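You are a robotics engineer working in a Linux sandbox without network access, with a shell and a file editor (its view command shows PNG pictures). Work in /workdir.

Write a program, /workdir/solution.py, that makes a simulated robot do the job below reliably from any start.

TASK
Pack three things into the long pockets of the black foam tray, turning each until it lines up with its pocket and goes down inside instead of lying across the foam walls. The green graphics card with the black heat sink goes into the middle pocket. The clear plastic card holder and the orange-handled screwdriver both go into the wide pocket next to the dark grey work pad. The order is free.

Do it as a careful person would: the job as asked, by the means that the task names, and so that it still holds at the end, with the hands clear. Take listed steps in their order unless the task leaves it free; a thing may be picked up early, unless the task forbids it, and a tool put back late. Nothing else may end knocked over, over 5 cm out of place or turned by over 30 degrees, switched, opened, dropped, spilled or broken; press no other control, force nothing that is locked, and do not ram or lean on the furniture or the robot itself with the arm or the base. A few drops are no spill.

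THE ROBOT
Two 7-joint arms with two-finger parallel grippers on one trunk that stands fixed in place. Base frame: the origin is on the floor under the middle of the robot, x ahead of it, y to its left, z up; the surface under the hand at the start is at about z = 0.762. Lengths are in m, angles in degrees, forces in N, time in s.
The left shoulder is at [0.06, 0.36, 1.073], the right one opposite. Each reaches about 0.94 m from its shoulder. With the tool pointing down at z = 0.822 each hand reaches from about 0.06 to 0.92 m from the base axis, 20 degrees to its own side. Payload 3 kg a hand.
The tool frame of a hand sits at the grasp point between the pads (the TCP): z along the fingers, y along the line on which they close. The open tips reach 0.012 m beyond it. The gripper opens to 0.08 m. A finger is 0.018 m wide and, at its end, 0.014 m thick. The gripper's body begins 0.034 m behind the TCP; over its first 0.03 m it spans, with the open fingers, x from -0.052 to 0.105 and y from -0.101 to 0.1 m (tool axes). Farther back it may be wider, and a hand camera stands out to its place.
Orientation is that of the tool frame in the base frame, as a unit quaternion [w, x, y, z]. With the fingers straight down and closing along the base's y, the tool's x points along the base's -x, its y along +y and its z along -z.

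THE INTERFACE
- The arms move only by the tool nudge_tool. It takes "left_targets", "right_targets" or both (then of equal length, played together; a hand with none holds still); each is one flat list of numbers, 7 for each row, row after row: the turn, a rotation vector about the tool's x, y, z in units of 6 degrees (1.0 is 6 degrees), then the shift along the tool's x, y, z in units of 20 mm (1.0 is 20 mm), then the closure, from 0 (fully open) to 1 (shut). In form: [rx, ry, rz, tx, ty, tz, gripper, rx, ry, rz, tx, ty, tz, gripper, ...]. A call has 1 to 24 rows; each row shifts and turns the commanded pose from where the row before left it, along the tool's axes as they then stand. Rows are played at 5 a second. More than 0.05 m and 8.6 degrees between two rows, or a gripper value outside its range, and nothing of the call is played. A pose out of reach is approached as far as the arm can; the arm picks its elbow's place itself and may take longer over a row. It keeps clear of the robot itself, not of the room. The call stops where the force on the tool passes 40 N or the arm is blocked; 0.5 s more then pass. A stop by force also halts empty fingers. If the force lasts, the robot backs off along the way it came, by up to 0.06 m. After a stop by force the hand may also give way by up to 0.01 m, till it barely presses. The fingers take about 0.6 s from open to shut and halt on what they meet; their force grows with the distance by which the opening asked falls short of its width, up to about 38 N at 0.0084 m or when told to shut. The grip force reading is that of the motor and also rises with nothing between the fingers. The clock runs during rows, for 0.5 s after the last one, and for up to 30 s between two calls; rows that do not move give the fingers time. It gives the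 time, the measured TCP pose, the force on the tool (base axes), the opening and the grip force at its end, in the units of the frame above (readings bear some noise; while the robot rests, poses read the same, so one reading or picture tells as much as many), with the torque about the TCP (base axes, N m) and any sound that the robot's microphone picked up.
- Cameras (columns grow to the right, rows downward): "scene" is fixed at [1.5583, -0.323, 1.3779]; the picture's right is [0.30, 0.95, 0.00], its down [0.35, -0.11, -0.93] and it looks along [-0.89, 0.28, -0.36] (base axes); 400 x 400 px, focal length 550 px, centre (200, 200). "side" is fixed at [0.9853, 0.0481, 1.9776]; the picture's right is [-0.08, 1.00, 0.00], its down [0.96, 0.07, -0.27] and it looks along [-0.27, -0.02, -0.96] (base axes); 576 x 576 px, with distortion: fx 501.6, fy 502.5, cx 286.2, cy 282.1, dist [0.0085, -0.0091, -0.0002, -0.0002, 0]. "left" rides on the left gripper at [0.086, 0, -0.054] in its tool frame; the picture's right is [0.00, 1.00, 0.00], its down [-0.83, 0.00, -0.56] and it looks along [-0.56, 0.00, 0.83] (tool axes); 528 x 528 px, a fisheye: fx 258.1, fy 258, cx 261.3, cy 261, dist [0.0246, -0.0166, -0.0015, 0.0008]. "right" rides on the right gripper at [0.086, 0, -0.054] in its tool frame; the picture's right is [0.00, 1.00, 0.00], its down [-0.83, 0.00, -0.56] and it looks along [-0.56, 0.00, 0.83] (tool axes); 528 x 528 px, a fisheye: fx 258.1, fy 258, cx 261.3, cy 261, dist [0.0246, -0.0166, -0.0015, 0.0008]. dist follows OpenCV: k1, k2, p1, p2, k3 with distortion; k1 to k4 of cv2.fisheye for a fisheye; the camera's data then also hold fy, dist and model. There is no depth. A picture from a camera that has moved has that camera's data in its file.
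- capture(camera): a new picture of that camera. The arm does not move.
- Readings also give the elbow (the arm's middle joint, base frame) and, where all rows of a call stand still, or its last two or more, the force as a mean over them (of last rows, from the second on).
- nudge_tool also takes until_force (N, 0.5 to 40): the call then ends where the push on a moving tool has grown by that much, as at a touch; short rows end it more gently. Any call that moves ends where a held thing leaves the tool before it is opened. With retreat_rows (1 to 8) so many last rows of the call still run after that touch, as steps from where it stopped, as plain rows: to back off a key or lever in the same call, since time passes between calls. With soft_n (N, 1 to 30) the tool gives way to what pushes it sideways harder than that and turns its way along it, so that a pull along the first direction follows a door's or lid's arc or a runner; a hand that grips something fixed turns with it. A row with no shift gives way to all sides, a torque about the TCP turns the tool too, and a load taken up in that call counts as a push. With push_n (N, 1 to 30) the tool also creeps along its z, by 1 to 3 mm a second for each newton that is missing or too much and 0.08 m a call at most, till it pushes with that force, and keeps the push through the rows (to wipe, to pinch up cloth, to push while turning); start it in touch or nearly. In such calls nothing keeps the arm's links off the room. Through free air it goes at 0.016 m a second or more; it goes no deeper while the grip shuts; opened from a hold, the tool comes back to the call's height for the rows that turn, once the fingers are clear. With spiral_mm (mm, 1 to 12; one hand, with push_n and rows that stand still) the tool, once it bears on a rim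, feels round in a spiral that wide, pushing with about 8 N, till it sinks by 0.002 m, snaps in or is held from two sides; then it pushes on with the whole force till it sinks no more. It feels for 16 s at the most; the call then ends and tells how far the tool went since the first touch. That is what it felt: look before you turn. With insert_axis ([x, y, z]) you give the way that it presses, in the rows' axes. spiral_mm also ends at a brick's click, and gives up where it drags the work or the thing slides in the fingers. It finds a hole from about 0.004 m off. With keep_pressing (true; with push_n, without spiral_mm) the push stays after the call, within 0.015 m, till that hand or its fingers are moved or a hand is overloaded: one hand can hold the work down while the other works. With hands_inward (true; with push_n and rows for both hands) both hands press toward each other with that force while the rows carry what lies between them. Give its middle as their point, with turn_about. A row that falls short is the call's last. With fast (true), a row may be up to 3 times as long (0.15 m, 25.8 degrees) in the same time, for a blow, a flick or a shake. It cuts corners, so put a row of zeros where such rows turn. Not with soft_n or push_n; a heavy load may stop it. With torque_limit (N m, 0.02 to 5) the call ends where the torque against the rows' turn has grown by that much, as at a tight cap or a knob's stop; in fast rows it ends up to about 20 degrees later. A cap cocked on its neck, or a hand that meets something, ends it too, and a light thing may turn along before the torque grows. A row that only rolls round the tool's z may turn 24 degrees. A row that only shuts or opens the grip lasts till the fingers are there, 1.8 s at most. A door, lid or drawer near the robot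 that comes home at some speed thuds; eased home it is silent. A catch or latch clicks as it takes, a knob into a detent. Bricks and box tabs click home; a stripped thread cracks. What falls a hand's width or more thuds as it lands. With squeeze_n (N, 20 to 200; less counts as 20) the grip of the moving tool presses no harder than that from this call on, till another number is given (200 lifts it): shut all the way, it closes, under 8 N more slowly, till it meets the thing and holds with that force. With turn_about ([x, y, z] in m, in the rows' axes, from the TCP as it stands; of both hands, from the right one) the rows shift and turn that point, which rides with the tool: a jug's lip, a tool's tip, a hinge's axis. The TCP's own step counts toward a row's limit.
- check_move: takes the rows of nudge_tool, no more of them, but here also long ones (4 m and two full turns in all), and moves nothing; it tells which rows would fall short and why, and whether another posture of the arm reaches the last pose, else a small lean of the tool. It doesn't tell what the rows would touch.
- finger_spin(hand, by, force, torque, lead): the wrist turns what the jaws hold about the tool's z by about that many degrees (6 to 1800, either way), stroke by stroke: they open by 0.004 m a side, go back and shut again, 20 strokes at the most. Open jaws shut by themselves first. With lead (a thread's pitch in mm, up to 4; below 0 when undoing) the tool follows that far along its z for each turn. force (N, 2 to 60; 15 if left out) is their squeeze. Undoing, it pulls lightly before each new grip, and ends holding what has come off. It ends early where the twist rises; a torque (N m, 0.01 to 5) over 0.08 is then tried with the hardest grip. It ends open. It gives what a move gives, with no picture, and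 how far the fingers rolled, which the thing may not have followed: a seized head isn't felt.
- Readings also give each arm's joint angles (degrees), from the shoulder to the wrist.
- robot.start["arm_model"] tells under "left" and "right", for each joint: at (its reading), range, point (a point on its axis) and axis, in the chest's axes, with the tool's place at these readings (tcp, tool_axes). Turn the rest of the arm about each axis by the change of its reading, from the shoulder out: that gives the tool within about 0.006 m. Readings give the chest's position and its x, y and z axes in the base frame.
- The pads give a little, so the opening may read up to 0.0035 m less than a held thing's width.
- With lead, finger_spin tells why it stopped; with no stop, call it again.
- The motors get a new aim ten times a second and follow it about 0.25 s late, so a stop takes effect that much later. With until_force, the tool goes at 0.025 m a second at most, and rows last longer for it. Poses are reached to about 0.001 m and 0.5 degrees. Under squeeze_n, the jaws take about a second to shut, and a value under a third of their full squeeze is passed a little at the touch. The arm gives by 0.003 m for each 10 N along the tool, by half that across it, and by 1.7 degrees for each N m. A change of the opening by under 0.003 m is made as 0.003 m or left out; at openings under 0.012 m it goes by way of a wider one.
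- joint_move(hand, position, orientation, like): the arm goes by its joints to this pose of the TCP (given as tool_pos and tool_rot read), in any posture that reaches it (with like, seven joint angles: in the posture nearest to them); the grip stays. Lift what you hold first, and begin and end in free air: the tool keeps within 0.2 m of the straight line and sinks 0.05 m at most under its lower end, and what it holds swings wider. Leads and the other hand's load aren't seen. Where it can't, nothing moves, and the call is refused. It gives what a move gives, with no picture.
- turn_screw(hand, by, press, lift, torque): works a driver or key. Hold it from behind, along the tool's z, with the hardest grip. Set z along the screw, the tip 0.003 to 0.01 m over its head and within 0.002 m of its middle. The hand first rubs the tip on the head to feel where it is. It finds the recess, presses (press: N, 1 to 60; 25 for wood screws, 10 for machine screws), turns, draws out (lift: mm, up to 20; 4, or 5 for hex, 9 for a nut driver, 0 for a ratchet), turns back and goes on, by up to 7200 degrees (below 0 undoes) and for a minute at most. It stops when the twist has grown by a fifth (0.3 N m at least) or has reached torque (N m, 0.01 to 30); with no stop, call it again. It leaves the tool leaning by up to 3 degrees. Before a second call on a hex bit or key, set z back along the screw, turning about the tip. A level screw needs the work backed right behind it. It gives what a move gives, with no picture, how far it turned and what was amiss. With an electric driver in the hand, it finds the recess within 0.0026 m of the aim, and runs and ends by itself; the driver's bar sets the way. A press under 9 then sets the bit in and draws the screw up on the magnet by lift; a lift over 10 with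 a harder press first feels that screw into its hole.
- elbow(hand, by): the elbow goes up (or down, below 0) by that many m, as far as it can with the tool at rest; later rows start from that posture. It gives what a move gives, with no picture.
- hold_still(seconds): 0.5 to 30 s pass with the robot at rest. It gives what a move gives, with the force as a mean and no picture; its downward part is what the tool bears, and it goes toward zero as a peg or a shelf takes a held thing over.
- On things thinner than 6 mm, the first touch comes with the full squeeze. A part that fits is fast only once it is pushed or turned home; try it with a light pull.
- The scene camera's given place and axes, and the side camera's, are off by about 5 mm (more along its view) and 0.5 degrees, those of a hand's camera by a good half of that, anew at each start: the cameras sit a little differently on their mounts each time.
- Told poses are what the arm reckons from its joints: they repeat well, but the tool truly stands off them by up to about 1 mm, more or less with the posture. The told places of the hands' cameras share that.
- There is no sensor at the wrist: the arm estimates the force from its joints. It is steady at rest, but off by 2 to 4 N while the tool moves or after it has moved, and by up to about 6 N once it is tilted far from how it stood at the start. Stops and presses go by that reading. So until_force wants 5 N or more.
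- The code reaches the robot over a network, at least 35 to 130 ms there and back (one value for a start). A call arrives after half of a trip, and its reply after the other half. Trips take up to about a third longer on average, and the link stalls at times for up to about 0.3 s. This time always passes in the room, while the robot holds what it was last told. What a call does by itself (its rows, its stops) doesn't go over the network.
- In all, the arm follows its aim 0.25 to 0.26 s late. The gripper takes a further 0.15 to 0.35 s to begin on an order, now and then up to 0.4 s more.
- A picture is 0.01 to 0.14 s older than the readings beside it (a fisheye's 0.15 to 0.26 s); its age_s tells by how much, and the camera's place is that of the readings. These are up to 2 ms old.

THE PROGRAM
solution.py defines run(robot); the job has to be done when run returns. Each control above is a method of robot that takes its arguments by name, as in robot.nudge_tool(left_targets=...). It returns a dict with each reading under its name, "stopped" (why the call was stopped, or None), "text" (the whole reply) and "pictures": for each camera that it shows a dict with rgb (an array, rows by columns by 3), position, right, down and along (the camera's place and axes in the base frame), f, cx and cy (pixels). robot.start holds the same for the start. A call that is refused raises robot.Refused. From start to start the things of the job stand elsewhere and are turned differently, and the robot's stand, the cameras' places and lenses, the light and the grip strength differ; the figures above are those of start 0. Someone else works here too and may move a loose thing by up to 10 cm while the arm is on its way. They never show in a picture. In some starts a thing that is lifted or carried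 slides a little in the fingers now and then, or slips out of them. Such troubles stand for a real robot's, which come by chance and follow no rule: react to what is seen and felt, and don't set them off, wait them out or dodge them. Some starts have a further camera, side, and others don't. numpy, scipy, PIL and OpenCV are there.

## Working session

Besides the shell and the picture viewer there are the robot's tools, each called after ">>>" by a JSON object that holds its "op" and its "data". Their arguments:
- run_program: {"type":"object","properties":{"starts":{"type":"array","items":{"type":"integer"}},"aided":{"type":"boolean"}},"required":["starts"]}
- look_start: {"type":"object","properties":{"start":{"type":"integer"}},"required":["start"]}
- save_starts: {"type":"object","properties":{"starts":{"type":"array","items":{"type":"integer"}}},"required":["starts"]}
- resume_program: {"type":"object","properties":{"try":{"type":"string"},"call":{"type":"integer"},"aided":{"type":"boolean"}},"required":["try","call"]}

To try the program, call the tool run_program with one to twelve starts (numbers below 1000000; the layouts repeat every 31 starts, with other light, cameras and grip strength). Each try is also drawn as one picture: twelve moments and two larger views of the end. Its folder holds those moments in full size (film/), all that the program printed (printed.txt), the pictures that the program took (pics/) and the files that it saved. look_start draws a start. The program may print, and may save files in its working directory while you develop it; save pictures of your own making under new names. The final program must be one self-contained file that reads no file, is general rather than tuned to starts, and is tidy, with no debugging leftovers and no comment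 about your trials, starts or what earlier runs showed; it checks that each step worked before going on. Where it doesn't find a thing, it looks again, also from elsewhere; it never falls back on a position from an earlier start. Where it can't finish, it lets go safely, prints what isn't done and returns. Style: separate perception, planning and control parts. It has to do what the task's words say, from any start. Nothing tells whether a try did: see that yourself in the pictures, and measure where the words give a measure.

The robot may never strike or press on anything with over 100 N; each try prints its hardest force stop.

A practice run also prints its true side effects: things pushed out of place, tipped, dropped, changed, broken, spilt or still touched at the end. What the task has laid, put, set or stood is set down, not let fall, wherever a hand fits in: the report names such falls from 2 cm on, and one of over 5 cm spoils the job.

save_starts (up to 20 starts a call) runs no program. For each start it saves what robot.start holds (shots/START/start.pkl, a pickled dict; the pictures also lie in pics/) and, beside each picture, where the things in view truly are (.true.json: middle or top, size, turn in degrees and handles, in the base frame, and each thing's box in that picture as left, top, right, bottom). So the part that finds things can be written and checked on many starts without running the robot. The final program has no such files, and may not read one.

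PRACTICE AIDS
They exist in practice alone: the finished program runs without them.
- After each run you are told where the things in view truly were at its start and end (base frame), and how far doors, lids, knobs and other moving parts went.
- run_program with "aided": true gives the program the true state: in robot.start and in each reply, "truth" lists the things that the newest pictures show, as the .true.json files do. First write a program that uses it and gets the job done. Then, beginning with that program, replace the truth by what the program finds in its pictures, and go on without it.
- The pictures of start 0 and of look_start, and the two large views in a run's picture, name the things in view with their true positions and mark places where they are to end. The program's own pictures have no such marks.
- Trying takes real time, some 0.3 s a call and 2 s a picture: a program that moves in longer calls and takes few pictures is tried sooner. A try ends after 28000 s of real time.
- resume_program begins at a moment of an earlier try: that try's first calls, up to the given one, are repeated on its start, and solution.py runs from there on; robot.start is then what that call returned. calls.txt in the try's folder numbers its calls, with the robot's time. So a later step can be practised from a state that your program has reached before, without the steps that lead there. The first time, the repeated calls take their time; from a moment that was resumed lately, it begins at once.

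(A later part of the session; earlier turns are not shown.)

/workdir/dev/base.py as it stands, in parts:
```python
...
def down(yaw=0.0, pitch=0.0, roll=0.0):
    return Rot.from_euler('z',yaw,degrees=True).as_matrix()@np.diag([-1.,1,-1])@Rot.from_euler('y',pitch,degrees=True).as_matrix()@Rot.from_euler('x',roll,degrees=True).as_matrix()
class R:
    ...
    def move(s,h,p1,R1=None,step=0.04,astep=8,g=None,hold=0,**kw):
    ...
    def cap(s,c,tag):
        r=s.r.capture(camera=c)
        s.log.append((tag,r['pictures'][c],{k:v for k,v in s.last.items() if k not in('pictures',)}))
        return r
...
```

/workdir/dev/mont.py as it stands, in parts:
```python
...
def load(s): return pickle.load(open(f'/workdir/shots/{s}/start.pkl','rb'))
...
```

>>> {"op": "run_program", "data": {"starts": [0], "aided": true}}

```text
start 0: the program ran to its end; ended at 29 s after 32 calls; force stops 0; side effects: none; picture: runs/003_start0/film.png
truly, at the start (base frame, m): graphics card middle [0.422, 0.102, 0.77], turned -90.0 degrees; foam tray cable pocket top [0.901, -0.147, 0.777], turned -90.0 degrees; cross screwdriver middle [0.806, 0.123, 0.871], turned -3.0 degrees; foam tray screw pocket top [0.901, -0.004, 0.777], turned -90.0 degrees; clear card holder middle [0.473, 0.275, 0.784], turned -29.0 degrees; card slot cover middle [0.719, 0.245, 0.921], turned -87.0 degrees; side panel middle [0.827, -0.28, 0.935], turned 90.0 degrees; power supply fan rotor middle [0.715, 0.477, 0.963], turned to 0.0 degrees (shut 0.0, open 360.0); processor fan rotor middle [0.817, 0.339, 0.924], turned to -0.0 degrees (shut 0.0, open 360.0); wide drive power plug middle [0.771, -0.162, 0.78], turned 97.0 degrees
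truly, at the end (base frame, m): graphics card middle [0.422, 0.102, 0.77], turned -90.0 degrees; foam tray cable pocket top [0.901, -0.147, 0.777], turned -90.0 degrees; cross screwdriver middle [0.806, 0.123, 0.871], turned -3.0 degrees; foam tray screw pocket top [0.901, -0.004, 0.777], turned -90.0 degrees; clear card holder middle [0.473, 0.275, 0.784], turned -29.0 degrees; card slot cover middle [0.719, 0.245, 0.921], turned -87.0 degrees; power supply fan rotor middle [0.715, 0.477, 0.963], turned to 0.0 degrees (shut 0.0, open 360.0); side panel middle [0.827, -0.28, 0.935], turned 90.0 degrees; wide drive power plug middle [0.771, -0.162, 0.78], turned 97.0 degrees; fan plug middle [0.766, 0.025, 0.78], turned 87.0 degrees; processor fan rotor middle [0.817, 0.339, 0.924], turned to -0.0 degrees (shut 0.0, open 360.0); data plug middle [0.809, -0.107, 0.78], turned 95.0 degrees; drive power cable middle [0.841, -0.16, 0.779]
truly, parts that move: power supply fan rotor turns from 0 (shut) to 360 (open) degrees: 0 at the start, 0 to 0 on the way, 0 at the end; processor fan rotor turns from 0 (shut) to 360 (open) degrees: -0 at the start, -0 to -0 on the way, -0 at the end; fan rotor turns from 0 (shut) to 360 (open) degrees: -0 at the start, -0 to -0 on the way, -0 at the end
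pped', 'text', 'taken', 'truth', 'pictures'])
left t 3.4 to [0.5   0.102 0.86 ] err mm [-0.1  0.1  0.2] deg 0.11 stop None F [0.5, -0.3, 1.5] w 0.0801 q [16.6, 14.9, 13.2, 135.5, -6.8, 30.3, 35.2] []
left t 4.4 to [0.46  0.102 0.82 ] err mm [-0.4 -0.1 -0.4] deg 0.11 stop None F [-0.2, -0.1, 0.4] w 0.0801 q [19.2, 16.9, 12.2, 141.7, -9.5, 22.0, 39.8] []
left t 7.4 to [0.42 0.16 0.85] err mm [0.4 0.1 0. ] deg 0.44 stop None F [0.3, -1.3, -0.1] w 0.0801 q [28.6, 4.0, 0.4, 154.1, 0.9, 21.8, 118.3] []
left t 8.2 to [0.42 0.14 0.83] err mm [ 0.5  0.3 -0.4] deg 0.16 stop None F [-1.0, -0.1, 0.5] w 0.0801 q [37.3, 9.0, -5.5, 151.8, 2.1, 19.4, 119.9] []
left t 9.7 to [0.48  0.275 0.87 ] err mm [ 0.6 -0.2  1.3] deg 0.57 stop None F [-0.9, -1.8, 0.2] w 0.0801 q [27.1, 2.6, -15.4, 151.1, 2.1, 26.4, 69.3] []
left t 10.7 to [0.46 0.25 0.84] err mm [-0.1 -0.9 -1. ] deg 0.62 stop None F [-0.3, -0.1, 0.5] w 0.0801 q [29.4, 6.6, -13.1, 153.2, 3.0, 20.7, 74.0] []
left t 13.7 to [0.46  0.275 0.84 ] err mm [-0.5  0.2  0. ] deg 0.18 stop None F [-0.7, -1.2, -0.1] w 0.0801 q [17.1, 5.4, -4.8, 154.8, 0.9, 19.6, -17.6] []
left t 15.2 to [0.54  0.275 0.86 ] err mm [0.4 0.1 0.3] deg 0.26 stop None F [-1.2, -1.1, 0.5] w 0.0801 q [18.3, 11.8, -7.9, 139.8, 3.9, 28.7, 7.1] []
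left t 17.2 to [0.45 0.3  1.12] err mm [-0.7 -0.3 -0.6] deg 0.34 stop None F [-0.7, -0.9, -0.2] w 0.0801 q [18.4, -29.6, -8.2, 140.5, -4.6, 68.7, 12.7] []
right t 18.5 to [ 0.6  -0.08  1.15] err mm [-0.2  0.2  0.6] deg 0.11 stop None F [-0.8, 0.1, 0.2] w 0.0801 q [16.7, 8.7, 11.6, 95.9, -1.9, 75.7, 28.7] []
right t 20.8 to [ 0.78 -0.06  1.1 ] err mm [-13.3  -0.8   3.5] deg 0.16 stop None F [-0.4, -1.2, -0.6] w 0.0801 q [20.3, 54.9, 8.3, 29.1, -6.8, 96.0, 24.4] []
right t 22.7 to [0.78 0.   0.95] err mm [-0.1 -0.7 -0.2] deg 0.36 stop None F [-0.2, 0.7, -1.1] w 0.0801 q [27.1, 45.3, 0.9, 74.1, -14.0, 43.4, 36.2] []
right t 23.9 to [0.72 0.   0.9 ] err mm [-0.5  0.2 -0.1] deg 0.53 stop None F [-0.9, -0.2, 0.0] w 0.0801 q [24.2, 48.1, 6.5, 71.4, -5.8, 61.2, 31.5] []
right t 25.4 to [ 0.74 -0.12  0.92] err mm [ 0.4 -0.4  0.2] deg 0.23 stop None F [0.2, 0.2, -0.1] w 0.0801 q [15.0, 39.8, 5.7, 82.9, -4.1, 57.6, 21.5] []
right t 27.0 to [0.72 0.06 0.95] err mm [-0.3 -0.7 -0.5] deg 0.11 stop None F [0.5, -1.6, -0.3] w 0.0801 q [28.8, 53.6, 6.8, 54.4, -5.8, 72.3, 34.7] []
right t 29.0 to [ 0.6  -0.08  1.15] err mm [-0.3  1.2 -0.6] deg 0.47 stop None F [-0.8, -0.2, -0.7] w 0.0801 q [20.9, 8.2, 7.2, 96.6, -1.3, 74.9, 28.4] []
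```

```bash
cd /workdir; ls runs/003_start0 runs/003_start0/pics | head -60; head -30 runs/003_start0/printed.txt | cut -c1-600; cat runs/003_start0/calls.txt | head -5 | cut -c1-300; python3 - <<'E'
import pickle,cv2,numpy as np
L=pickle.load(open('/workdir/runs/003_start0/log.pkl','rb'))
im=[p['rgb'] for t,p,_ in L]
print([t for t,_,_ in L])
cv2.imwrite('/workdir/dev/m.png',np.vstack([np.hstack(im[1:5]),np.hstack(im[5:9])])[:,:,::-1])
cv2.imwrite('/workdir/dev/m2.png',np.vstack([np.hstack(im[9:12]),np.hstack(im[12:15])])[:,:,::-1])
E
```

```text
runs/003_start0:
calls.txt
film
film.png
log.pkl
pics
printed.txt
solution.py

runs/003_start0/pics:
000_left.json
000_left.png
000_right.json
000_right.png
000_scene.json
000_scene.png
000_side.json
000_side.png
002_left.json
002_left.png
004_left.json
004_left.png
006_left.json
006_left.png
009_left.json
009_left.png
011_left.json
011_left.png
013_left.json
013_left.png
015_left.json
015_left.png
018_left.json
018_left.png
020_left.json
020_left.png
023_right.json
023_right.png
026_right.json
026_right.png
028_right.json
028_right.png
030_right.json
030_right.png
032_right.json
032_right.png
035_right.json
035_right.png
left t 1.7 to [0.5 0.2 1. ] err mm [ 0.1 -0.1 -0.4] deg 0.0 stop None F [0.1, -0.5, 0.0] w 0.0801 q [10.4, -8.3, 9.6, 139.3, 1.8, 48.8, 18.6] []
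time_s: 1.7
left_tool_pos: [0.5001, 0.1999, 0.9996]
left_tool_rot: [0.0, 0.0, 1.0, 0.0]
left_contact_force: [0.1, -0.5, 0.0]
left_ft_torque: [0.03, 0.14, -0.11]
left_width: 0.0801
left_grip_force: 0.0
left_joint angles: [10.4, -8.3, 9.6, 139.3, 1.8, 48.8, 18.6]
left_elbow: [0.092, 0.34, 1.3972]
right_tool_pos: [0.5676, -0.2196, 1.1586]
right_tool_rot: [0.001, 0.0, 1.0, 0.0]
right_contact_force: [-0.5, -0.2, -0.5]
right_ft_torque: [0.05, -0.08, 0.14]
right_width: 0.0801
right_grip_force: 0.1
right_joint angles: [10.2, -6.4, 5.0, 113.0, 0.6, 73.4, 15.0]
right_elbow: [0.104, -0.345, 1.396]
left joints allow a turn about the tool's z of: [230.0, -100.0]
chest position: [0.0001, -0.0001, 1.073]
chest axes: [[1.0, -0.0001, -0.0001], [0.0001, 1.0, 0.0], [0.0001, 0.0, 1.0]]
taken
dict_keys(['stopped', 'text', 'taken', 'truth', 'pictures'])
left t 3.4 to [0.5   0.102 0.86 ] err mm [-0.1  0.1  0.2] deg 0.11 stop None F [0.5, -0.3, 1.5] w 0.0801 q [16.6, 14.9, 13.2, 135.5, -6.8, 30.3, 35.2] []
left t 4.4 to [0.46  0.102 0.82 ] err mm [-0.4 -0.1 -0.4] deg 0.11 stop None F [-0.2, -0.1, 0.4] w 0.0801 q [19.2, 16.9, 12.2, 141.7, -9.5, 22.0, 39.8] []
left t 7.4 to [0.42 0.16 0.85] err mm [0.4 0.1 0. ] deg 0.44 stop None F [0.3, -1.3, -0.1] w 0.0801 q [28.6, 4.0, 0.4, 154.1, 0.9, 21.8, 118.3] []
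left t 8.2 to [0.42 0.14 0.83] err mm [ 0.5  0.3 -0.4] deg 0.16 stop None F [-1.0, -0.1, 0.5] w 0.0801 q [37.3, 9.0, -5.5, 151.8, 2.1, 19.4, 119.9] []
left t 9.7 to [0.48  0.275 0.87 ] err mm [ 0.6 -0.2  1.3] deg 0.57 stop None F [-0.9, -1.8, 0.2] w 0.0801 q [27.1, 2.6, -15.4, 151.1, 2.1, 26.4, 69.3] []
left t 10.7 to [0.46 0.25 0.84] err mm [-0.1 -0.9 -1. ] deg 0.62 stop None F [-0.3, -0.1, 0.5] w 0.0801 q [29.4, 6.6, -13.1, 153.2, 3.0, 20.7, 74.0] []
left t 13.7 to [0.46  0.275 0.84 ] err mm [-0.5  0.2  0. ] deg 0.18 stop None F [-0.7, -1.2, -0.1] w 0.0801 q [17.1, 5.4, -4.8, 154.8, 0.9, 19.6, -17.6] []
1 1.7 s nudge_tool
2 1.8 s capture
3 3.4 s nudge_tool
4 3.4 s capture
5 4.4 s nudge_tool
['table', 'card_top', 'card_near', 'card_b', 'card_c', 'hold_a', 'hold_b', 'hold_c', 'hold_d', 'tray_hi', 'tray_hi2', 'wide1', 'wide2', 'mid', 'sd']
```

View /workdir/dev/m.png

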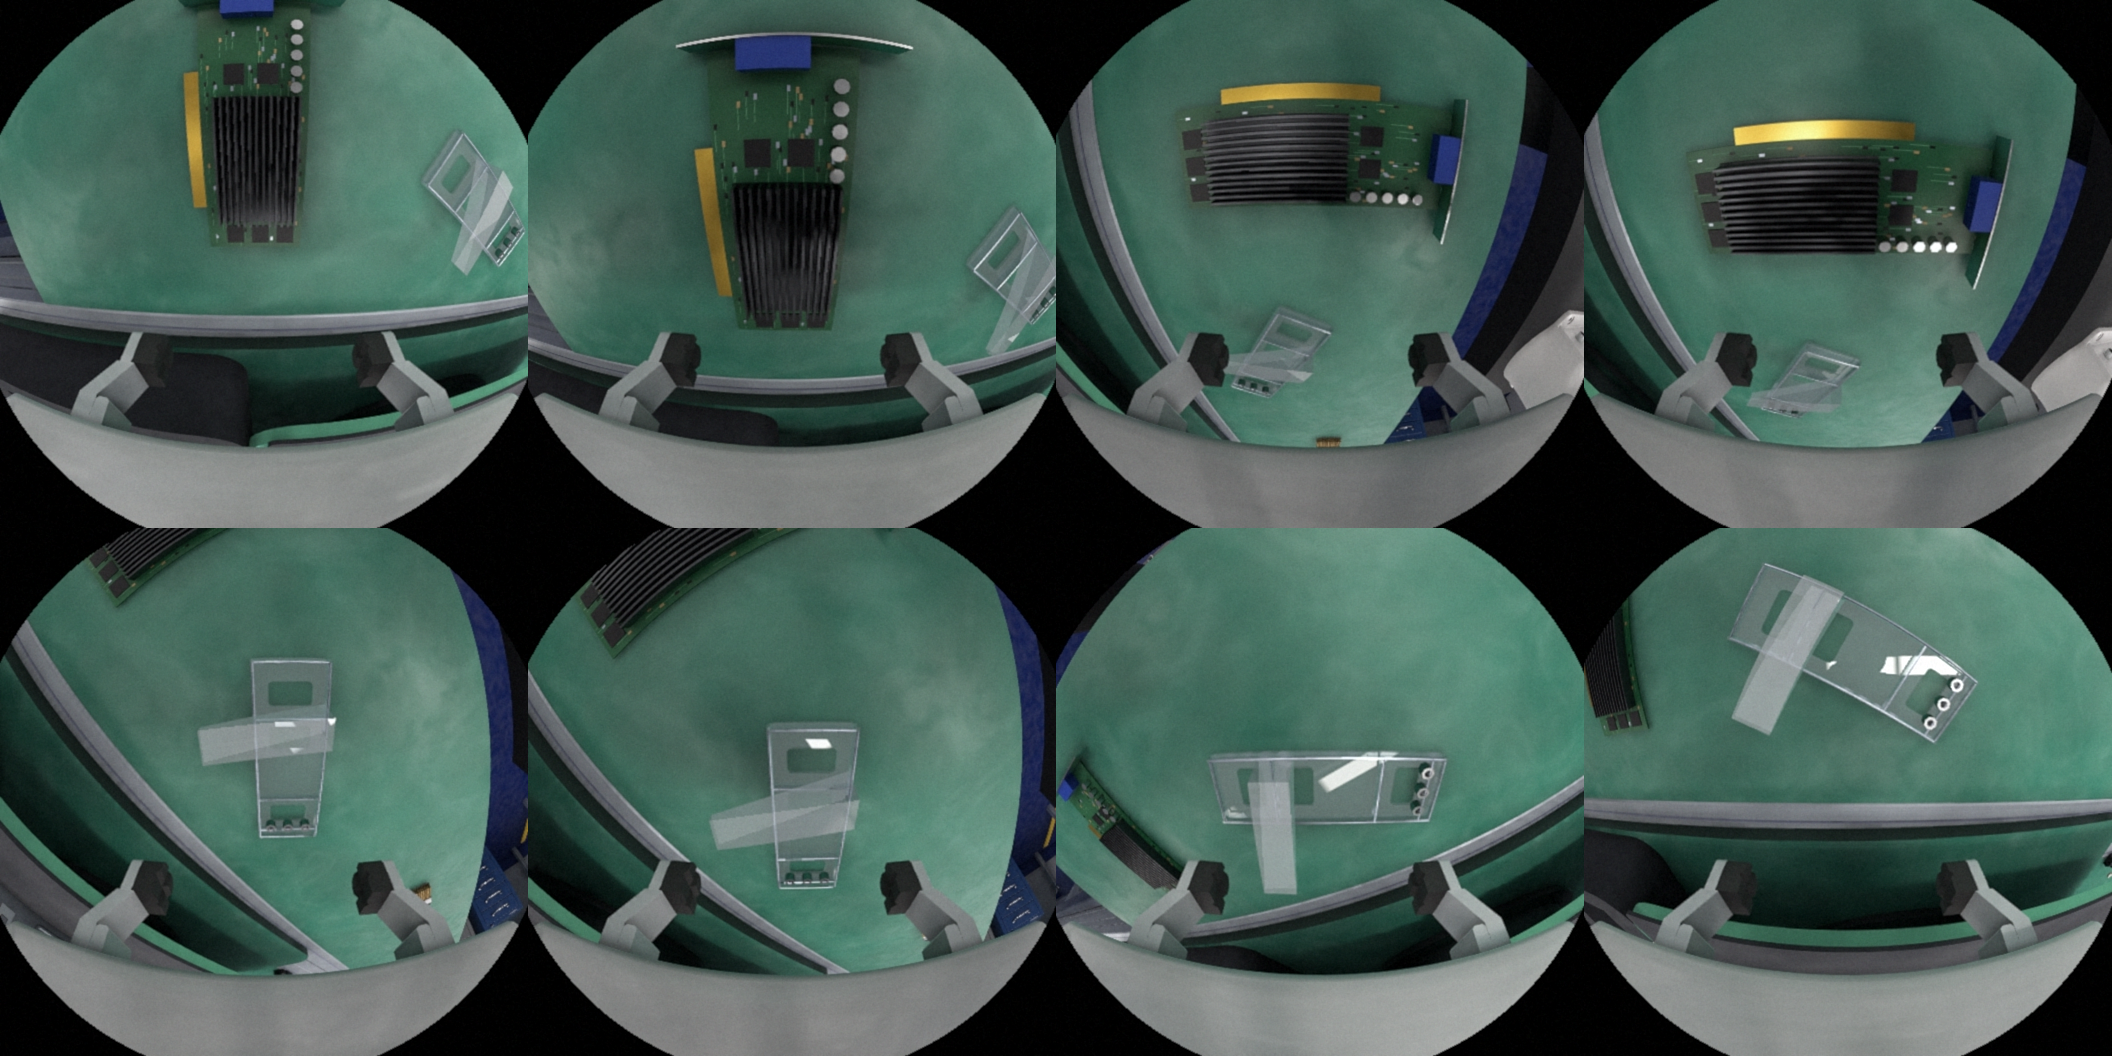

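View /workdir/dev/m2.png

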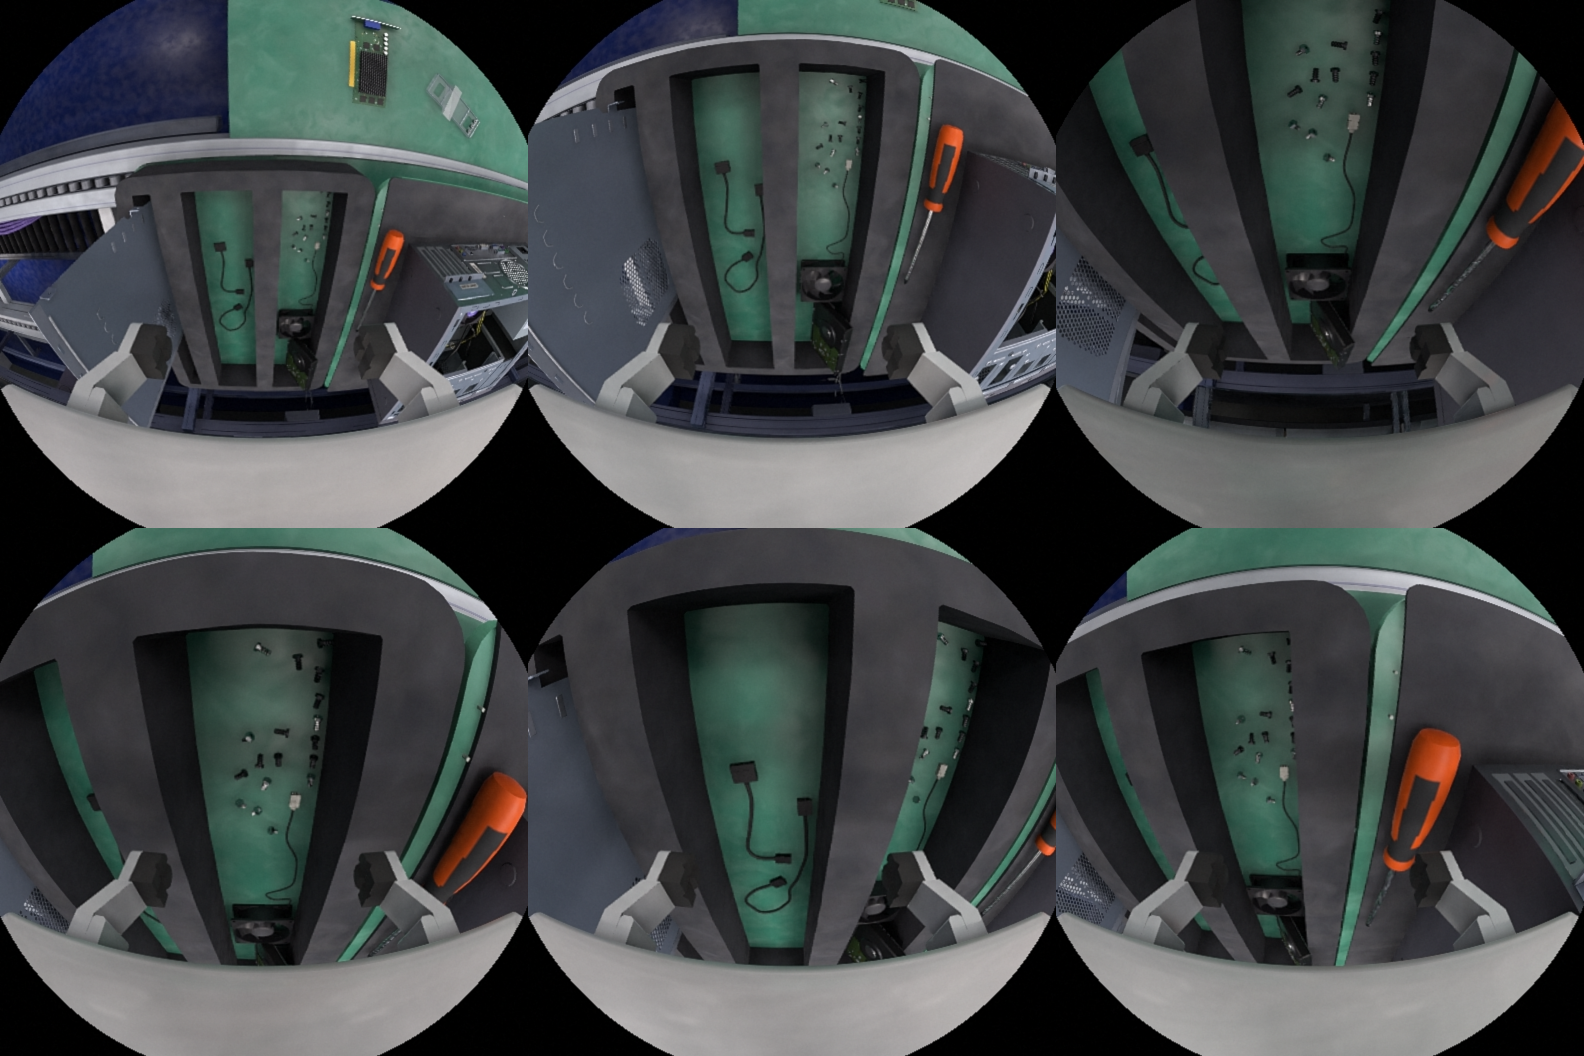

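```bash
cd /workdir; cat > dev/cam.py <<'E'
import numpy as np, cv2, pickle
def axes(p): return np.array([p['right'],p['down'],p['along']],float)
def project(p,P):
    P=np.asarray(P,float); c=(P-p['position'])@axes(p).T
    x,y,z=c[...,0],c[...,1],c[...,2]
    if p.get('model')=='fisheye':
        r=np.hypot(x,y)+1e-12; th=np.arctan2(r,z); k=p['dist']; t2=th*th
        d=th*(1+t2*(k[0]+t2*(k[1]+t2*(k[2]+t2*k[3]))))
        a,b=d*x/r,d*y/r
    else:
        a,b=x/z,y/z
        if 'dist' in p:
            k1,k2,p1,p2,k3=p['dist']; r2=a*a+b*b; s=1+r2*(k1+r2*(k2+r2*k3))
            a,b=a*s+2*p1*a*b+p2*(r2+2*a*a),b*s+p1*(r2+2*b*b)+2*p2*a*b
    return np.stack([p['f']*a+p['cx'],p.get('fy',p['f'])*b+p['cy']],-1)
def ray(p,uv):
    uv=np.asarray(uv,float); a=(uv[...,0]-p['cx'])/p['f']; b=(uv[...,1]-p['cy'])/p.get('fy',p['f'])
    if p.get('model')=='fisheye':
        d=np.hypot(a,b)+1e-12; th=d.copy(); k=p['dist']
        for _ in range(8):
            t2=th*th; th=d/(1+t2*(k[0]+t2*(k[1]+t2*(k[2]+t2*k[3]))))
        v=np.stack([np.sin(th)*a/d,np.sin(th)*b/d,np.cos(th)],-1)
    else:
        v=np.stack([a,b,np.ones_like(a)],-1); v/=np.linalg.norm(v,axis=-1,keepdims=True)
    return v@axes(p)
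def onz(p,uv,z):
    d=ray(p,uv); return p['position']+d*((z-p['position'][2])/d[...,2:3])
def tri(obs):
    A=np.zeros((3,3));b=np.zeros(3)
    for p,uv in obs:
        d=ray(p,np.array(uv,float)); M=np.eye(3)-np.outer(d,d); A+=M; b+=M@p['position']
    X=np.linalg.solve(A,b)
    return X,[float(np.round(np.linalg.norm(project(p,X)-uv),1)) for p,uv in obs]
def ortho(p,z,x0,x1,y0,y1,res,o=(0,0),yaw=0):
    X,Y=np.meshgrid(np.arange(x0,x1,res),np.arange(y0,y1,res),indexing='ij')
    c,s=np.cos(np.radians(yaw)),np.sin(np.radians(yaw))
    uv=project(p,np.stack([o[0]+c*X-s*Y,o[1]+s*X+c*Y,np.full_like(X,z)],-1)).astype(np.float32)
    return cv2.remap(p['rgb'],uv[...,0],uv[...,1],cv2.INTER_CUBIC)
def grid(im,x0,y0,res,step=0.01,lab=2):
    im=np.ascontiguousarray(im).copy(); h,w=im.shape[:2]
    for k in range(int(np.ceil(x0/step)),int((x0+h*res)/step)+1):
        r=int(round((k*step-x0)/res)); cv2.line(im,(0,r),(10,r),(255,255,0),1)
        if k%lab==0: cv2.putText(im,f'{k*step:.2f}',(11,r+4),0,0.4,(255,255,0),1)
    for k in range(int(np.ceil(y0/step)),int((y0+w*res)/step)+1):
        c=int(round((k*step-y0)/res)); cv2.line(im,(c,0),(c,10),(255,255,0),1)
        if k%lab==0: cv2.putText(im,f'{k*step:.2f}',(c-14,22),0,0.4,(255,255,0),1)
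    for k in range(int(np.ceil(x0/step)),int((x0+h*res)/step)+1):
      for l in range(int(np.ceil(y0/step)),int((y0+w*res)/step)+1):
        r=int(round((k*step-x0)/res));c=int(round((l*step-y0)/res))
        if 0<=r<h and 0<=c<w: im[r,c]=(255,255,0)
    return im
def save(f,im): cv2.imwrite('/workdir/dev/'+f,im[:,:,::-1])
def log(run): return {t:p for t,p,_ in pickle.load(open(f'/workdir/runs/{run}/log.pkl','rb'))}
E
cd dev; python3 - <<'E'
from cam import *
L=log('003_start0')
# foam corners
print('wide near-left',tri([(L['wide2'],(134,639-528)),(L['tray_hi2'],(800-528,63)),(L['sd'],(1142-1056,655-528)),(L['mid'],(939-528,605-528)),(L['tray_hi'],(281,191))]))
print('wide near-right',tri([(L['wide2'],(381,636-528)),(L['tray_hi2'],(884-528,71)),(L['sd'],(1290-1056,631-528)),(L['tray_hi'],(348,193))]))
print('mid near-left',tri([(L['mid'],(628-528,607-528)),(L['tray_hi2'],(669-528,76)),(L['tray_hi'],(179,191))]))
print('mid near-right',tri([(L['mid'],(853-528,587-528)),(L['tray_hi2'],(759-528,63)),(L['wide2'],(56,660-528)),(L['tray_hi'],(251,191))]))
a=np.hstack([grid(ortho(L[k],0.856,0.56,1.24,-0.34,0.26,0.001),0.56,-0.34,0.001,0.02,2) for k in ('tray_hi2','sd')])
save('m.png',np.clip(a.astype(float)*1.6,0,255).astype(np.uint8))
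b=np.hstack([grid(ortho(L[k],0.766,-0.09,0.09,-0.06,0.06,0.00025,(0.473,0.275),61),-0.09,-0.06,0.00025) for k in ('hold_a','hold_b','hold_c','hold_d')])
c=np.hstack([grid(ortho(L[k],z,-0.09,0.09,-0.06,0.06,0.00025,(0.422,0.102),0),-0.09,-0.06,0.00025) for k,z in (('card_top',.765),('card_near',.765),('card_b',.765),('card_c',.777))])
save('m2.png',np.vstack([b,c]))
E
```

```text
wide near-left (array([ 0.63075232, -0.04880201,  0.85513032]), [2.5, 1.2, 1.3, 0.6, 1.5])
wide near-right (array([0.63038414, 0.04688183, 0.85566492]), [2.2, 0.6, 0.6, 0.6])
mid near-left (array([ 0.629367  , -0.19913239,  0.84966425]), [1.8, 0.6, 0.7])
mid near-right (array([ 0.63021582, -0.09184033,  0.85582083]), [0.8, 0.7, 1.6, 1.2])
```

View /workdir/dev/m.png

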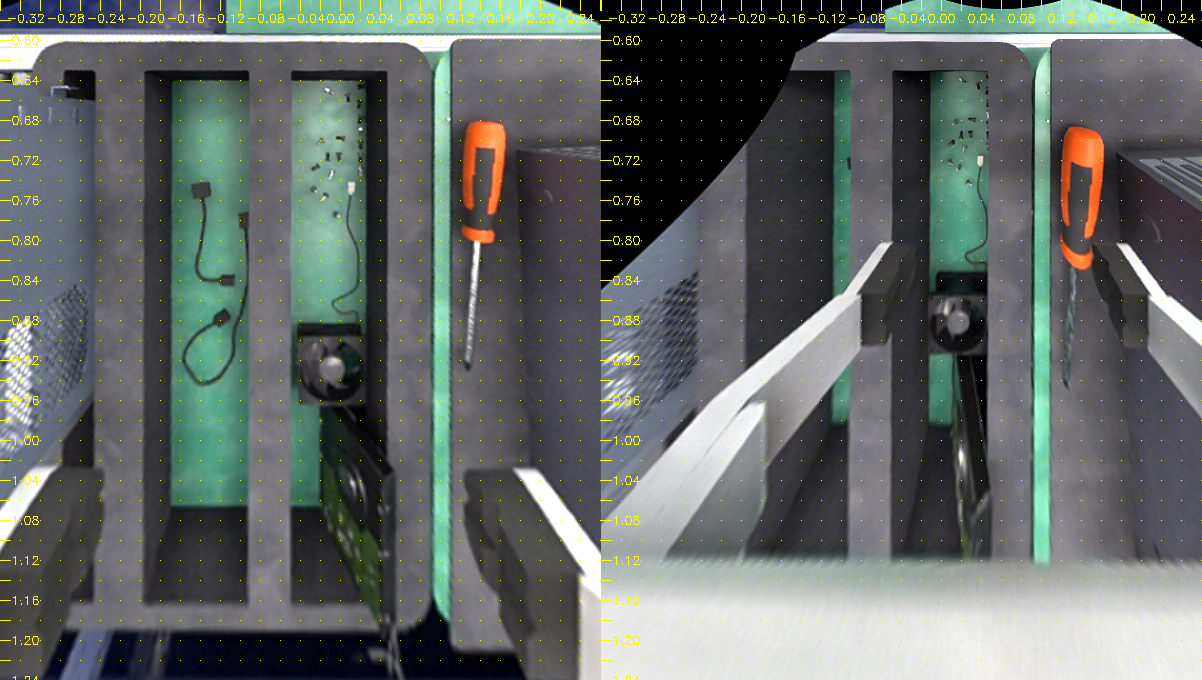

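View /workdir/dev/m2.png

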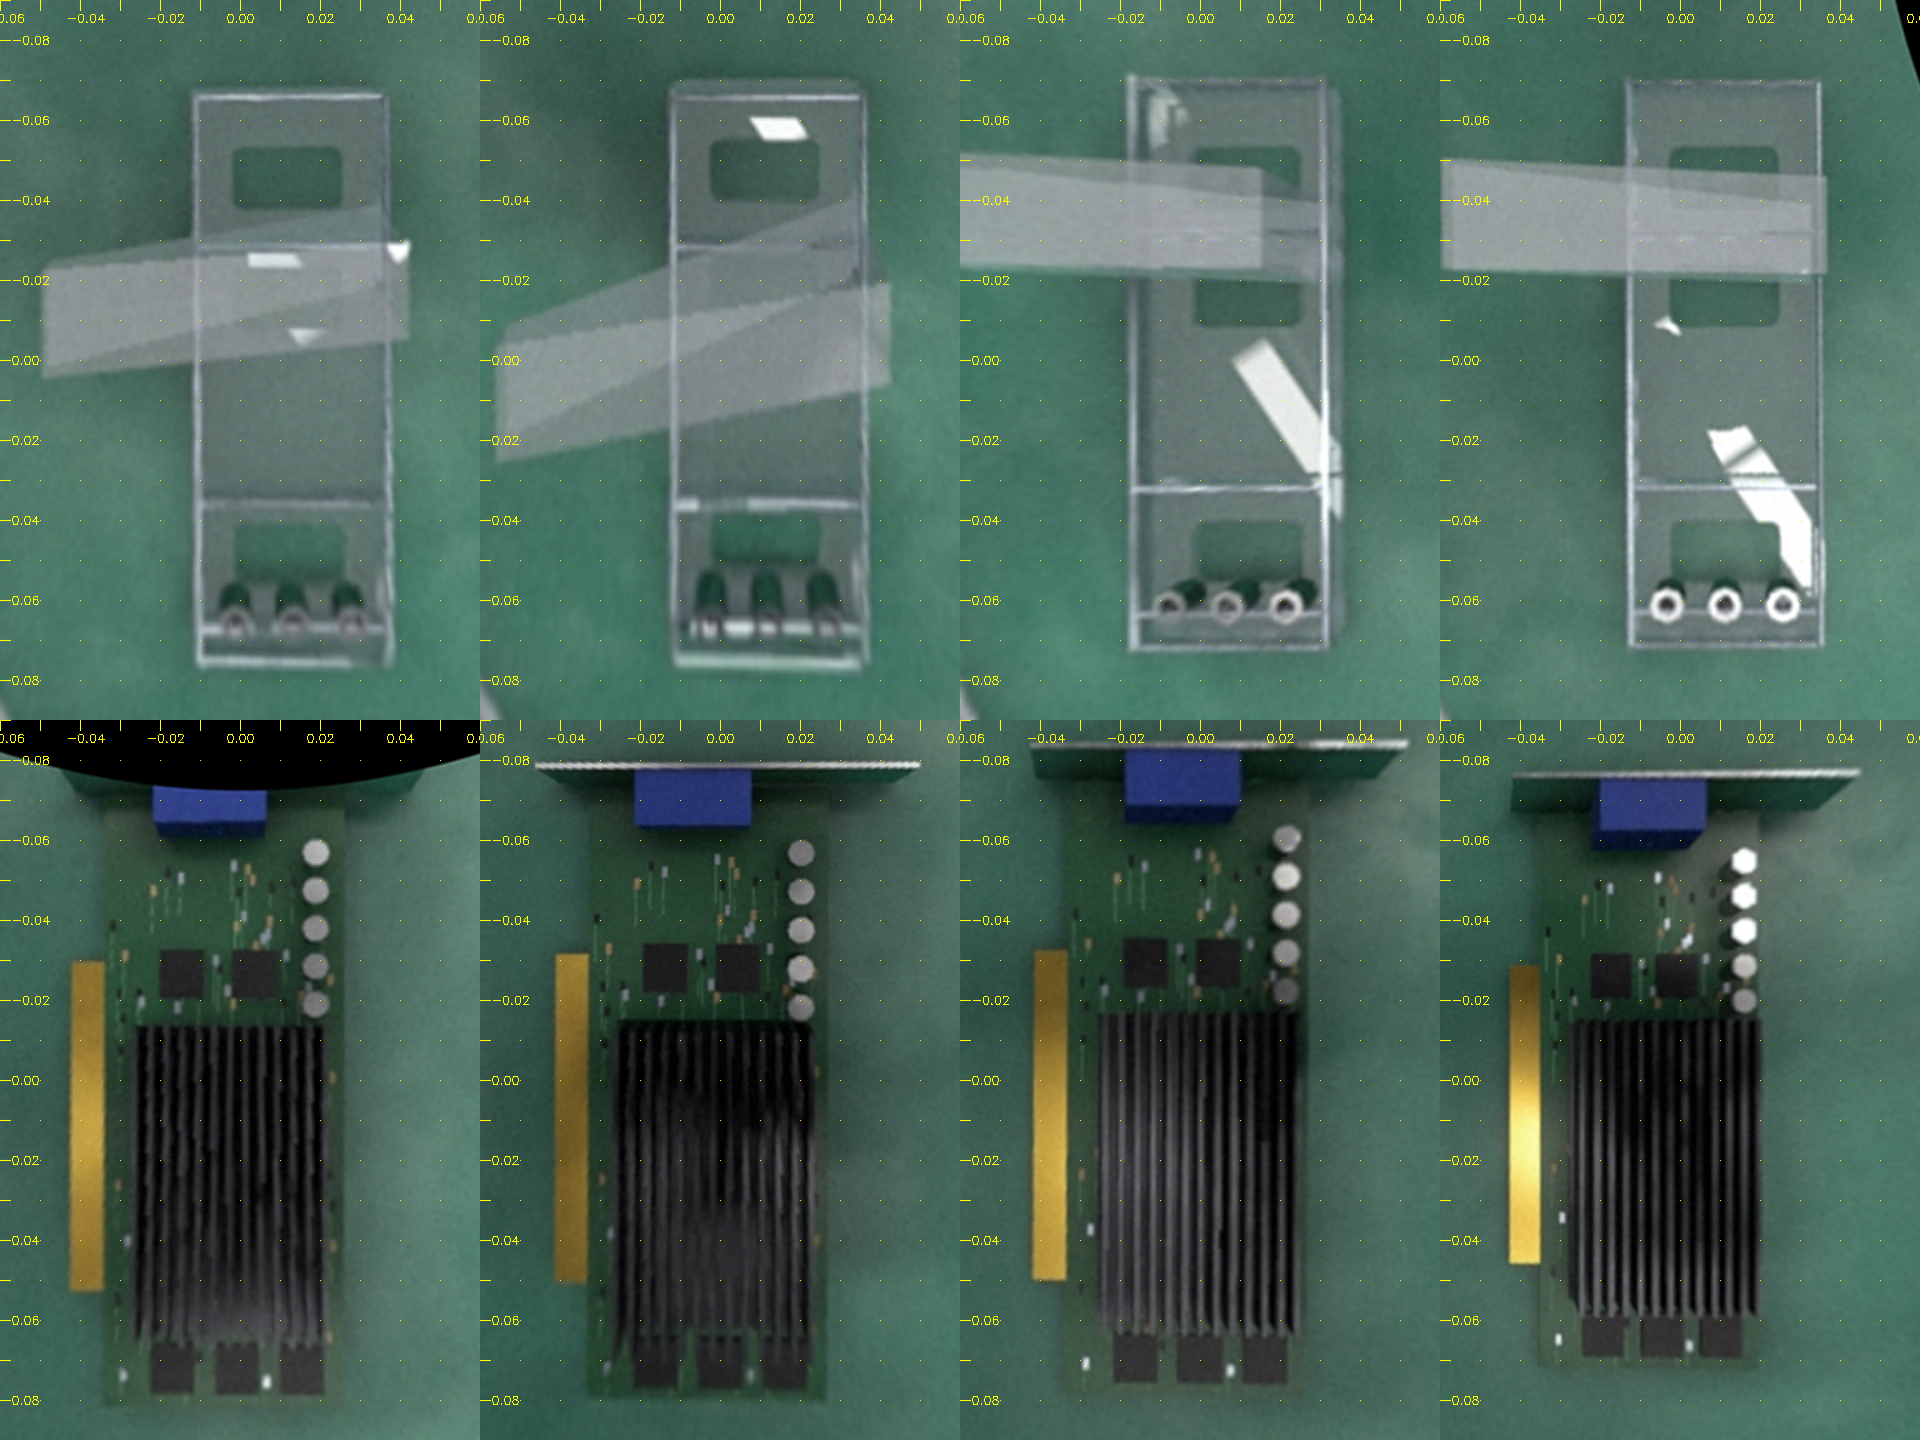

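```bash
cd /workdir; cat dev/base.py > solution.py; cat >> solution.py <<'E'
def run(robot):
    r=R(robot)
    CAM=np.array([0.086,0,-0.054])
    def camto(h,c,Rm): r.move(h,np.array(c)-Rm@CAM,Rm)
    r.move('right',[0.42,-0.08,1.0],down(0))
    r.move('left',[0.42,0.30,1.1],down(-90,-30))
    camto('left',[0.42,0.22,1.03],down(-90,-56)); r.cap('left','h0')
    r.move('right',[0.42,-0.04,1.0],down(90)); r.cap('left','h90')
    r.move('right',[0.42,-0.04,1.0],down(-90)); r.cap('left','h-90')
    r.move('right',[0.42,-0.04,1.0],down(-90),g=0.42,hold=5); r.cap('left','h-90half')
    r.move('right',[0.42,-0.04,1.0],down(-90),g=1,hold=5); r.cap('left','h-90shut')
    r.move('right',[0.42,-0.04,1.0],down(0),g=0)
    r.move('right',[0.42,-0.04,1.04],down(0,0,70)); r.cap('left','hroll')
    r.move('right',[0.42,-0.2,1.15],down(0))
    r.move('left',[0.42,0.30,1.1],down(-90,-30))
    c=np.array([0.473,0.275,0.78])
    for yaw,tag in ((-119,'a'),(-29,'b'),(61,'c')):
        d=np.array([np.cos(np.radians(yaw)),np.sin(np.radians(yaw)),0])
        Rm=down(yaw,-35)
        camto('left',c-d*0.17+[0,0,0.15],Rm)
        camto('left',c-d*0.14+[0,0,0.045],Rm); r.cap('left','hold'+tag)
        camto('left',c-d*0.17+[0,0,0.15],Rm)
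    r.save()
E
```

```text
(no output)
```

>>> {"op": "run_program", "data": {"starts": [0], "aided": true}}

```text
start 0: the program ran to its end; ended at 40 s after 29 calls; force stops 0; side effects: none; picture: runs/004_start0/film.png
truly, at the start (base frame, m): graphics card middle [0.422, 0.102, 0.77], turned -90.0 degrees; foam tray cable pocket top [0.901, -0.147, 0.777], turned -90.0 degrees; cross screwdriver middle [0.806, 0.123, 0.871], turned -3.0 degrees; foam tray screw pocket top [0.901, -0.004, 0.777], turned -90.0 degrees; clear card holder middle [0.473, 0.275, 0.784], turned -29.0 degrees; card slot cover middle [0.719, 0.245, 0.921], turned -87.0 degrees; side panel middle [0.827, -0.28, 0.935], turned 90.0 degrees; power supply fan rotor middle [0.715, 0.477, 0.963], turned to 0.0 degrees (shut 0.0, open 360.0); processor fan rotor middle [0.817, 0.339, 0.924], turned to -0.0 degrees (shut 0.0, open 360.0); wide drive power plug middle [0.771, -0.162, 0.78], turned 97.0 degrees
truly, at the end (base frame, m): graphics card middle [0.422, 0.102, 0.77], turned -90.0 degrees; foam tray cable pocket top [0.901, -0.147, 0.777], turned -90.0 degrees; cross screwdriver middle [0.806, 0.123, 0.871], turned -3.0 degrees; foam tray screw pocket top [0.901, -0.004, 0.777], turned -90.0 degrees; clear card holder middle [0.432, 0.314, 0.784], turned -38.0 degrees; card slot cover middle [0.719, 0.245, 0.921], turned -87.0 degrees; power supply fan rotor middle [0.715, 0.477, 0.963], turned to 0.0 degrees (shut 0.0, open 360.0); dust brush middle [0.4, 0.612, 0.768], turned -90.0 degrees; processor fan rotor middle [0.817, 0.339, 0.924], turned to -0.0 degrees (shut 0.0, open 360.0); fan plug middle [0.766, 0.025, 0.78], turned 87.0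 degrees; wide drive power plug middle [0.771, -0.162, 0.78], turned 97.0 degrees
truly, parts that move: power supply fan rotor turns from 0 (shut) to 360 (open) degrees: 0 at the start, 0 to 0 on the way, 0 at the end; processor fan rotor turns from 0 (shut) to 360 (open) degrees: -0 at the start, -0 to -0 on the way, -0 at the end
.0, -22.1, -73.4, 135.8, -26.7, 53.6, -208.4] []
right t 17.7 to [ 0.42 -0.04  1.  ] err mm [-0.8  0.2  0.3] deg 0.49 stop None F [-0.3, 0.3, -0.6] w 0.0459 q [118.4, -23.4, -74.7, 135.7, -27.7, 54.1, -207.5] []
right t 19.5 to [ 0.42 -0.04  1.  ] err mm [-0.2  0.1  0.5] deg 0.48 stop None F [-0.5, 0.3, -0.4] w 0.0 q [119.9, -24.5, -75.8, 135.1, -29.1, 55.3, -207.3] []
right t 21.3 to [ 0.42 -0.04  1.  ] err mm [-0.2  0.7 -0.3] deg 58.31 stop None F [-0.3, -0.2, 0.0] w 0.0798 q [144.2, -98.9, -68.7, 129.4, -83.5, 112.2, -208.6] []
right t 22.1 to [ 0.42 -0.04  1.04] err mm [ -1.8   1.  -38.7] deg 87.42 stop None F [0.5, 0.2, -0.1] w 0.0798 q [144.8, -98.3, -68.5, 128.6, -82.3, 112.9, -208.8] []
right t 22.9 to [ 0.42 -0.2   1.15] err mm [  -2.1  159.7 -148.4] deg 57.75 stop None F [0.4, 0.5, -0.1] w 0.0798 q [144.7, -98.3, -68.5, 128.7, -82.3, 112.9, -208.8] []
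left t 24.6 to [0.42 0.3  1.1 ] err mm [0.  0.1 0.2] deg 0.11 stop None F [-0.6, -0.7, 1.7] w 0.0801 q [27.0, -38.6, -27.6, 150.4, 14.6, 63.0, -92.0] []
left t 26.3 to [0.5062 0.335  0.9351] err mm [ 0.1 -0.4  0. ] deg 0.08 stop None F [-2.0, 0.0, 3.3] w 0.0801 q [40.9, 9.8, -48.7, 131.3, 36.5, 70.9, -149.0] []
left t 27.4 to [0.4917 0.3087 0.8301] err mm [ 0.1 -0.1 -0.6] deg 0.14 stop None F [-2.1, 0.5, 2.9] w 0.0801 q [39.3, 24.2, -41.8, 133.5, 52.1, 63.7, -160.8] []
left t 28.7 to [0.5062 0.335  0.9351] err mm [-0.5  0.1  0.5] deg 0.33 stop None F [-0.2, 0.3, 0.7] w 0.0801 q [40.1, 9.3, -47.9, 131.5, 36.1, 70.4, -148.5] []
left t 31.7 to [0.413  0.3082 0.9351] err mm [-0.1  0.3  0.1] deg 0.37 stop None F [-0.1, -0.9, 1.0] w 0.0801 q [70.5, -35.8, -52.8, 172.2, 72.6, -20.4, -92.4] []
left t 33.2 to [0.4393 0.2937 0.8301] err mm [-6.5  4.4 28.5] deg 0.26 stop None F [-0.5, -0.5, 0.7] w 0.0801 q [109.0, -27.2, -107.1, 173.8, 11.7, -33.0, -47.5] []
left t 34.9 to [0.413  0.3082 0.9351] err mm [ 0.5  0.4 -0.7] deg 0.33 stop None F [0.6, -1.5, -0.6] w 0.0801 q [70.3, -35.3, -52.6, 171.9, 73.4, -19.7, -93.1] []
left t 36.9 to [0.4398 0.215  0.9351] err mm [-12.3  42.2   0.2] deg 41.25 stop None F [-0.2, -0.5, 0.1] w 0.0801 q [90.8, 0.8, -47.1, 156.2, 99.9, -30.8, -42.6] []
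left t 39.5 to [0.4543 0.2413 0.8301] err mm [-19.9  12.4  77.9] deg 31.12 stop None F [0.4, -1.3, -1.1] w 0.0801 q [103.2, 23.2, -63.2, 143.7, 137.6, -19.7, -66.6] []
left t 40.3 to [0.4398 0.215  0.9351] err mm [ -5.3  38.9 -27. ] deg 31.09 stop None F [0.2, -1.3, -0.9] w 0.0801 q [103.2, 23.1, -63.2, 143.8, 137.4, -19.6, -66.5] []
```

```bash
cd /workdir/dev; head -12 ../runs/004_start0/printed.txt | cut -c1-220; python3 - <<'E'
from cam import *
import pickle
L=log('004_start0')
def plane(p,o,u,v,u0,u1,v0,v1,res):
    V,U=np.meshgrid(np.arange(v0,v1,res),np.arange(u0,u1,res),indexing='ij')
    uv=project(p,np.array(o)+U[...,None]*np.array(u)+V[...,None]*np.array(v)).astype(np.float32)
    return grid(cv2.remap(p['rgb'],uv[...,0],uv[...,1],cv2.INTER_CUBIC),v0,u0,res)
a=plane(L['h0'],[0.42,-0.08,1.0],[-1,0,0],[0,0,-1],-0.13,0.13,-0.2,0.03,0.0004)
b=plane(L['h90'],[0.42,-0.04,1.0],[-1,0,0],[0,0,-1],-0.13,0.13,-0.2,0.03,0.0004)
c=plane(L['h-90half'],[0.42,-0.04,1.0],[-1,0,0],[0,0,-1],-0.13,0.13,-0.2,0.03,0.0004)
d=np.hstack([cv2.resize(L[k]['rgb'][100:400,110:410],(650,650),interpolation=cv2.INTER_CUBIC) for k in ('holda','holdb','holdc')])
save('m.png',np.vstack([np.hstack([a,b,c])[:,:1950],d]))
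E
```

```text
right t 2.1 to [ 0.42 -0.08  1.  ] err mm [-0.9  0.5  0.3] deg 0.0 stop None F [-1.5, -0.8, -0.6] w 0.0801 q [19.8, -10.9, 18.1, 141.6, 4.4, 48.8, 34.7] []
left t 5.1 to [0.42 0.3  1.1 ] err mm [-0.1 -0.4 -0.2] deg 0.32 stop None F [-0.8, -0.1, 2.4] w 0.0801 q [27.0, -38.6, -27.7, 150.4, 14.7, 63.2, -92.4] []
left t 6.7 to [0.42   0.1271 1.0711] err mm [0.8 0.4 0.3] deg 0.44 stop None F [-0.9, 0.7, 4.2] w 0.0801 q [54.5, -31.1, -34.4, 155.0, 55.4, 42.3, -108.6] []
right t 9.7 to [ 0.42 -0.04  1.  ] err mm [-0.1  0.2 -1.3] deg 0.56 stop None F [0.3, -0.4, -0.9] w 0.0801 q [27.5, -5.8, 14.1, 136.5, 1.9, 49.6, -50.0] []
right t 15.8 to [ 0.42 -0.04  1.  ] err mm [ 0.9 -0.6  1.4] deg 0.49 stop None F [-0.7, -0.3, -0.6] w 0.0801 q [117.0, -22.1, -73.4, 135.8, -26.7, 53.6, -208.4] []
right t 17.7 to [ 0.42 -0.04  1.  ] err mm [-0.8  0.2  0.3] deg 0.49 stop None F [-0.3, 0.3, -0.6] w 0.0459 q [118.4, -23.4, -74.7, 135.7, -27.7, 54.1, -207.5] []
right t 19.5 to [ 0.42 -0.04  1.  ] err mm [-0.2  0.1  0.5] deg 0.48 stop None F [-0.5, 0.3, -0.4] w 0.0 q [119.9, -24.5, -75.8, 135.1, -29.1, 55.3, -207.3] []
right t 21.3 to [ 0.42 -0.04  1.  ] err mm [-0.2  0.7 -0.3] deg 58.31 stop None F [-0.3, -0.2, 0.0] w 0.0798 q [144.2, -98.9, -68.7, 129.4, -83.5, 112.2, -208.6] []
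right t 22.1 to [ 0.42 -0.04  1.04] err mm [ -1.8   1.  -38.7] deg 87.42 stop None F [0.5, 0.2, -0.1] w 0.0798 q [144.8, -98.3, -68.5, 128.6, -82.3, 112.9, -208.8] []
right t 22.9 to [ 0.42 -0.2   1.15] err mm [  -2.1  159.7 -148.4] deg 57.75 stop None F [0.4, 0.5, -0.1] w 0.0798 q [144.7, -98.3, -68.5, 128.7, -82.3, 112.9, -208.8] []
left t 24.6 to [0.42 0.3  1.1 ] err mm [0.  0.1 0.2] deg 0.11 stop None F [-0.6, -0.7, 1.7] w 0.0801 q [27.0, -38.6, -27.6, 150.4, 14.6, 63.0, -92.0] []
left t 26.3 to [0.5062 0.335  0.9351] err mm [ 0.1 -0.4  0. ] deg 0.08 stop None F [-2.0, 0.0, 3.3] w 0.0801 q [40.9, 9.8, -48.7, 131.3, 36.5, 70.9, -149.0] []
```

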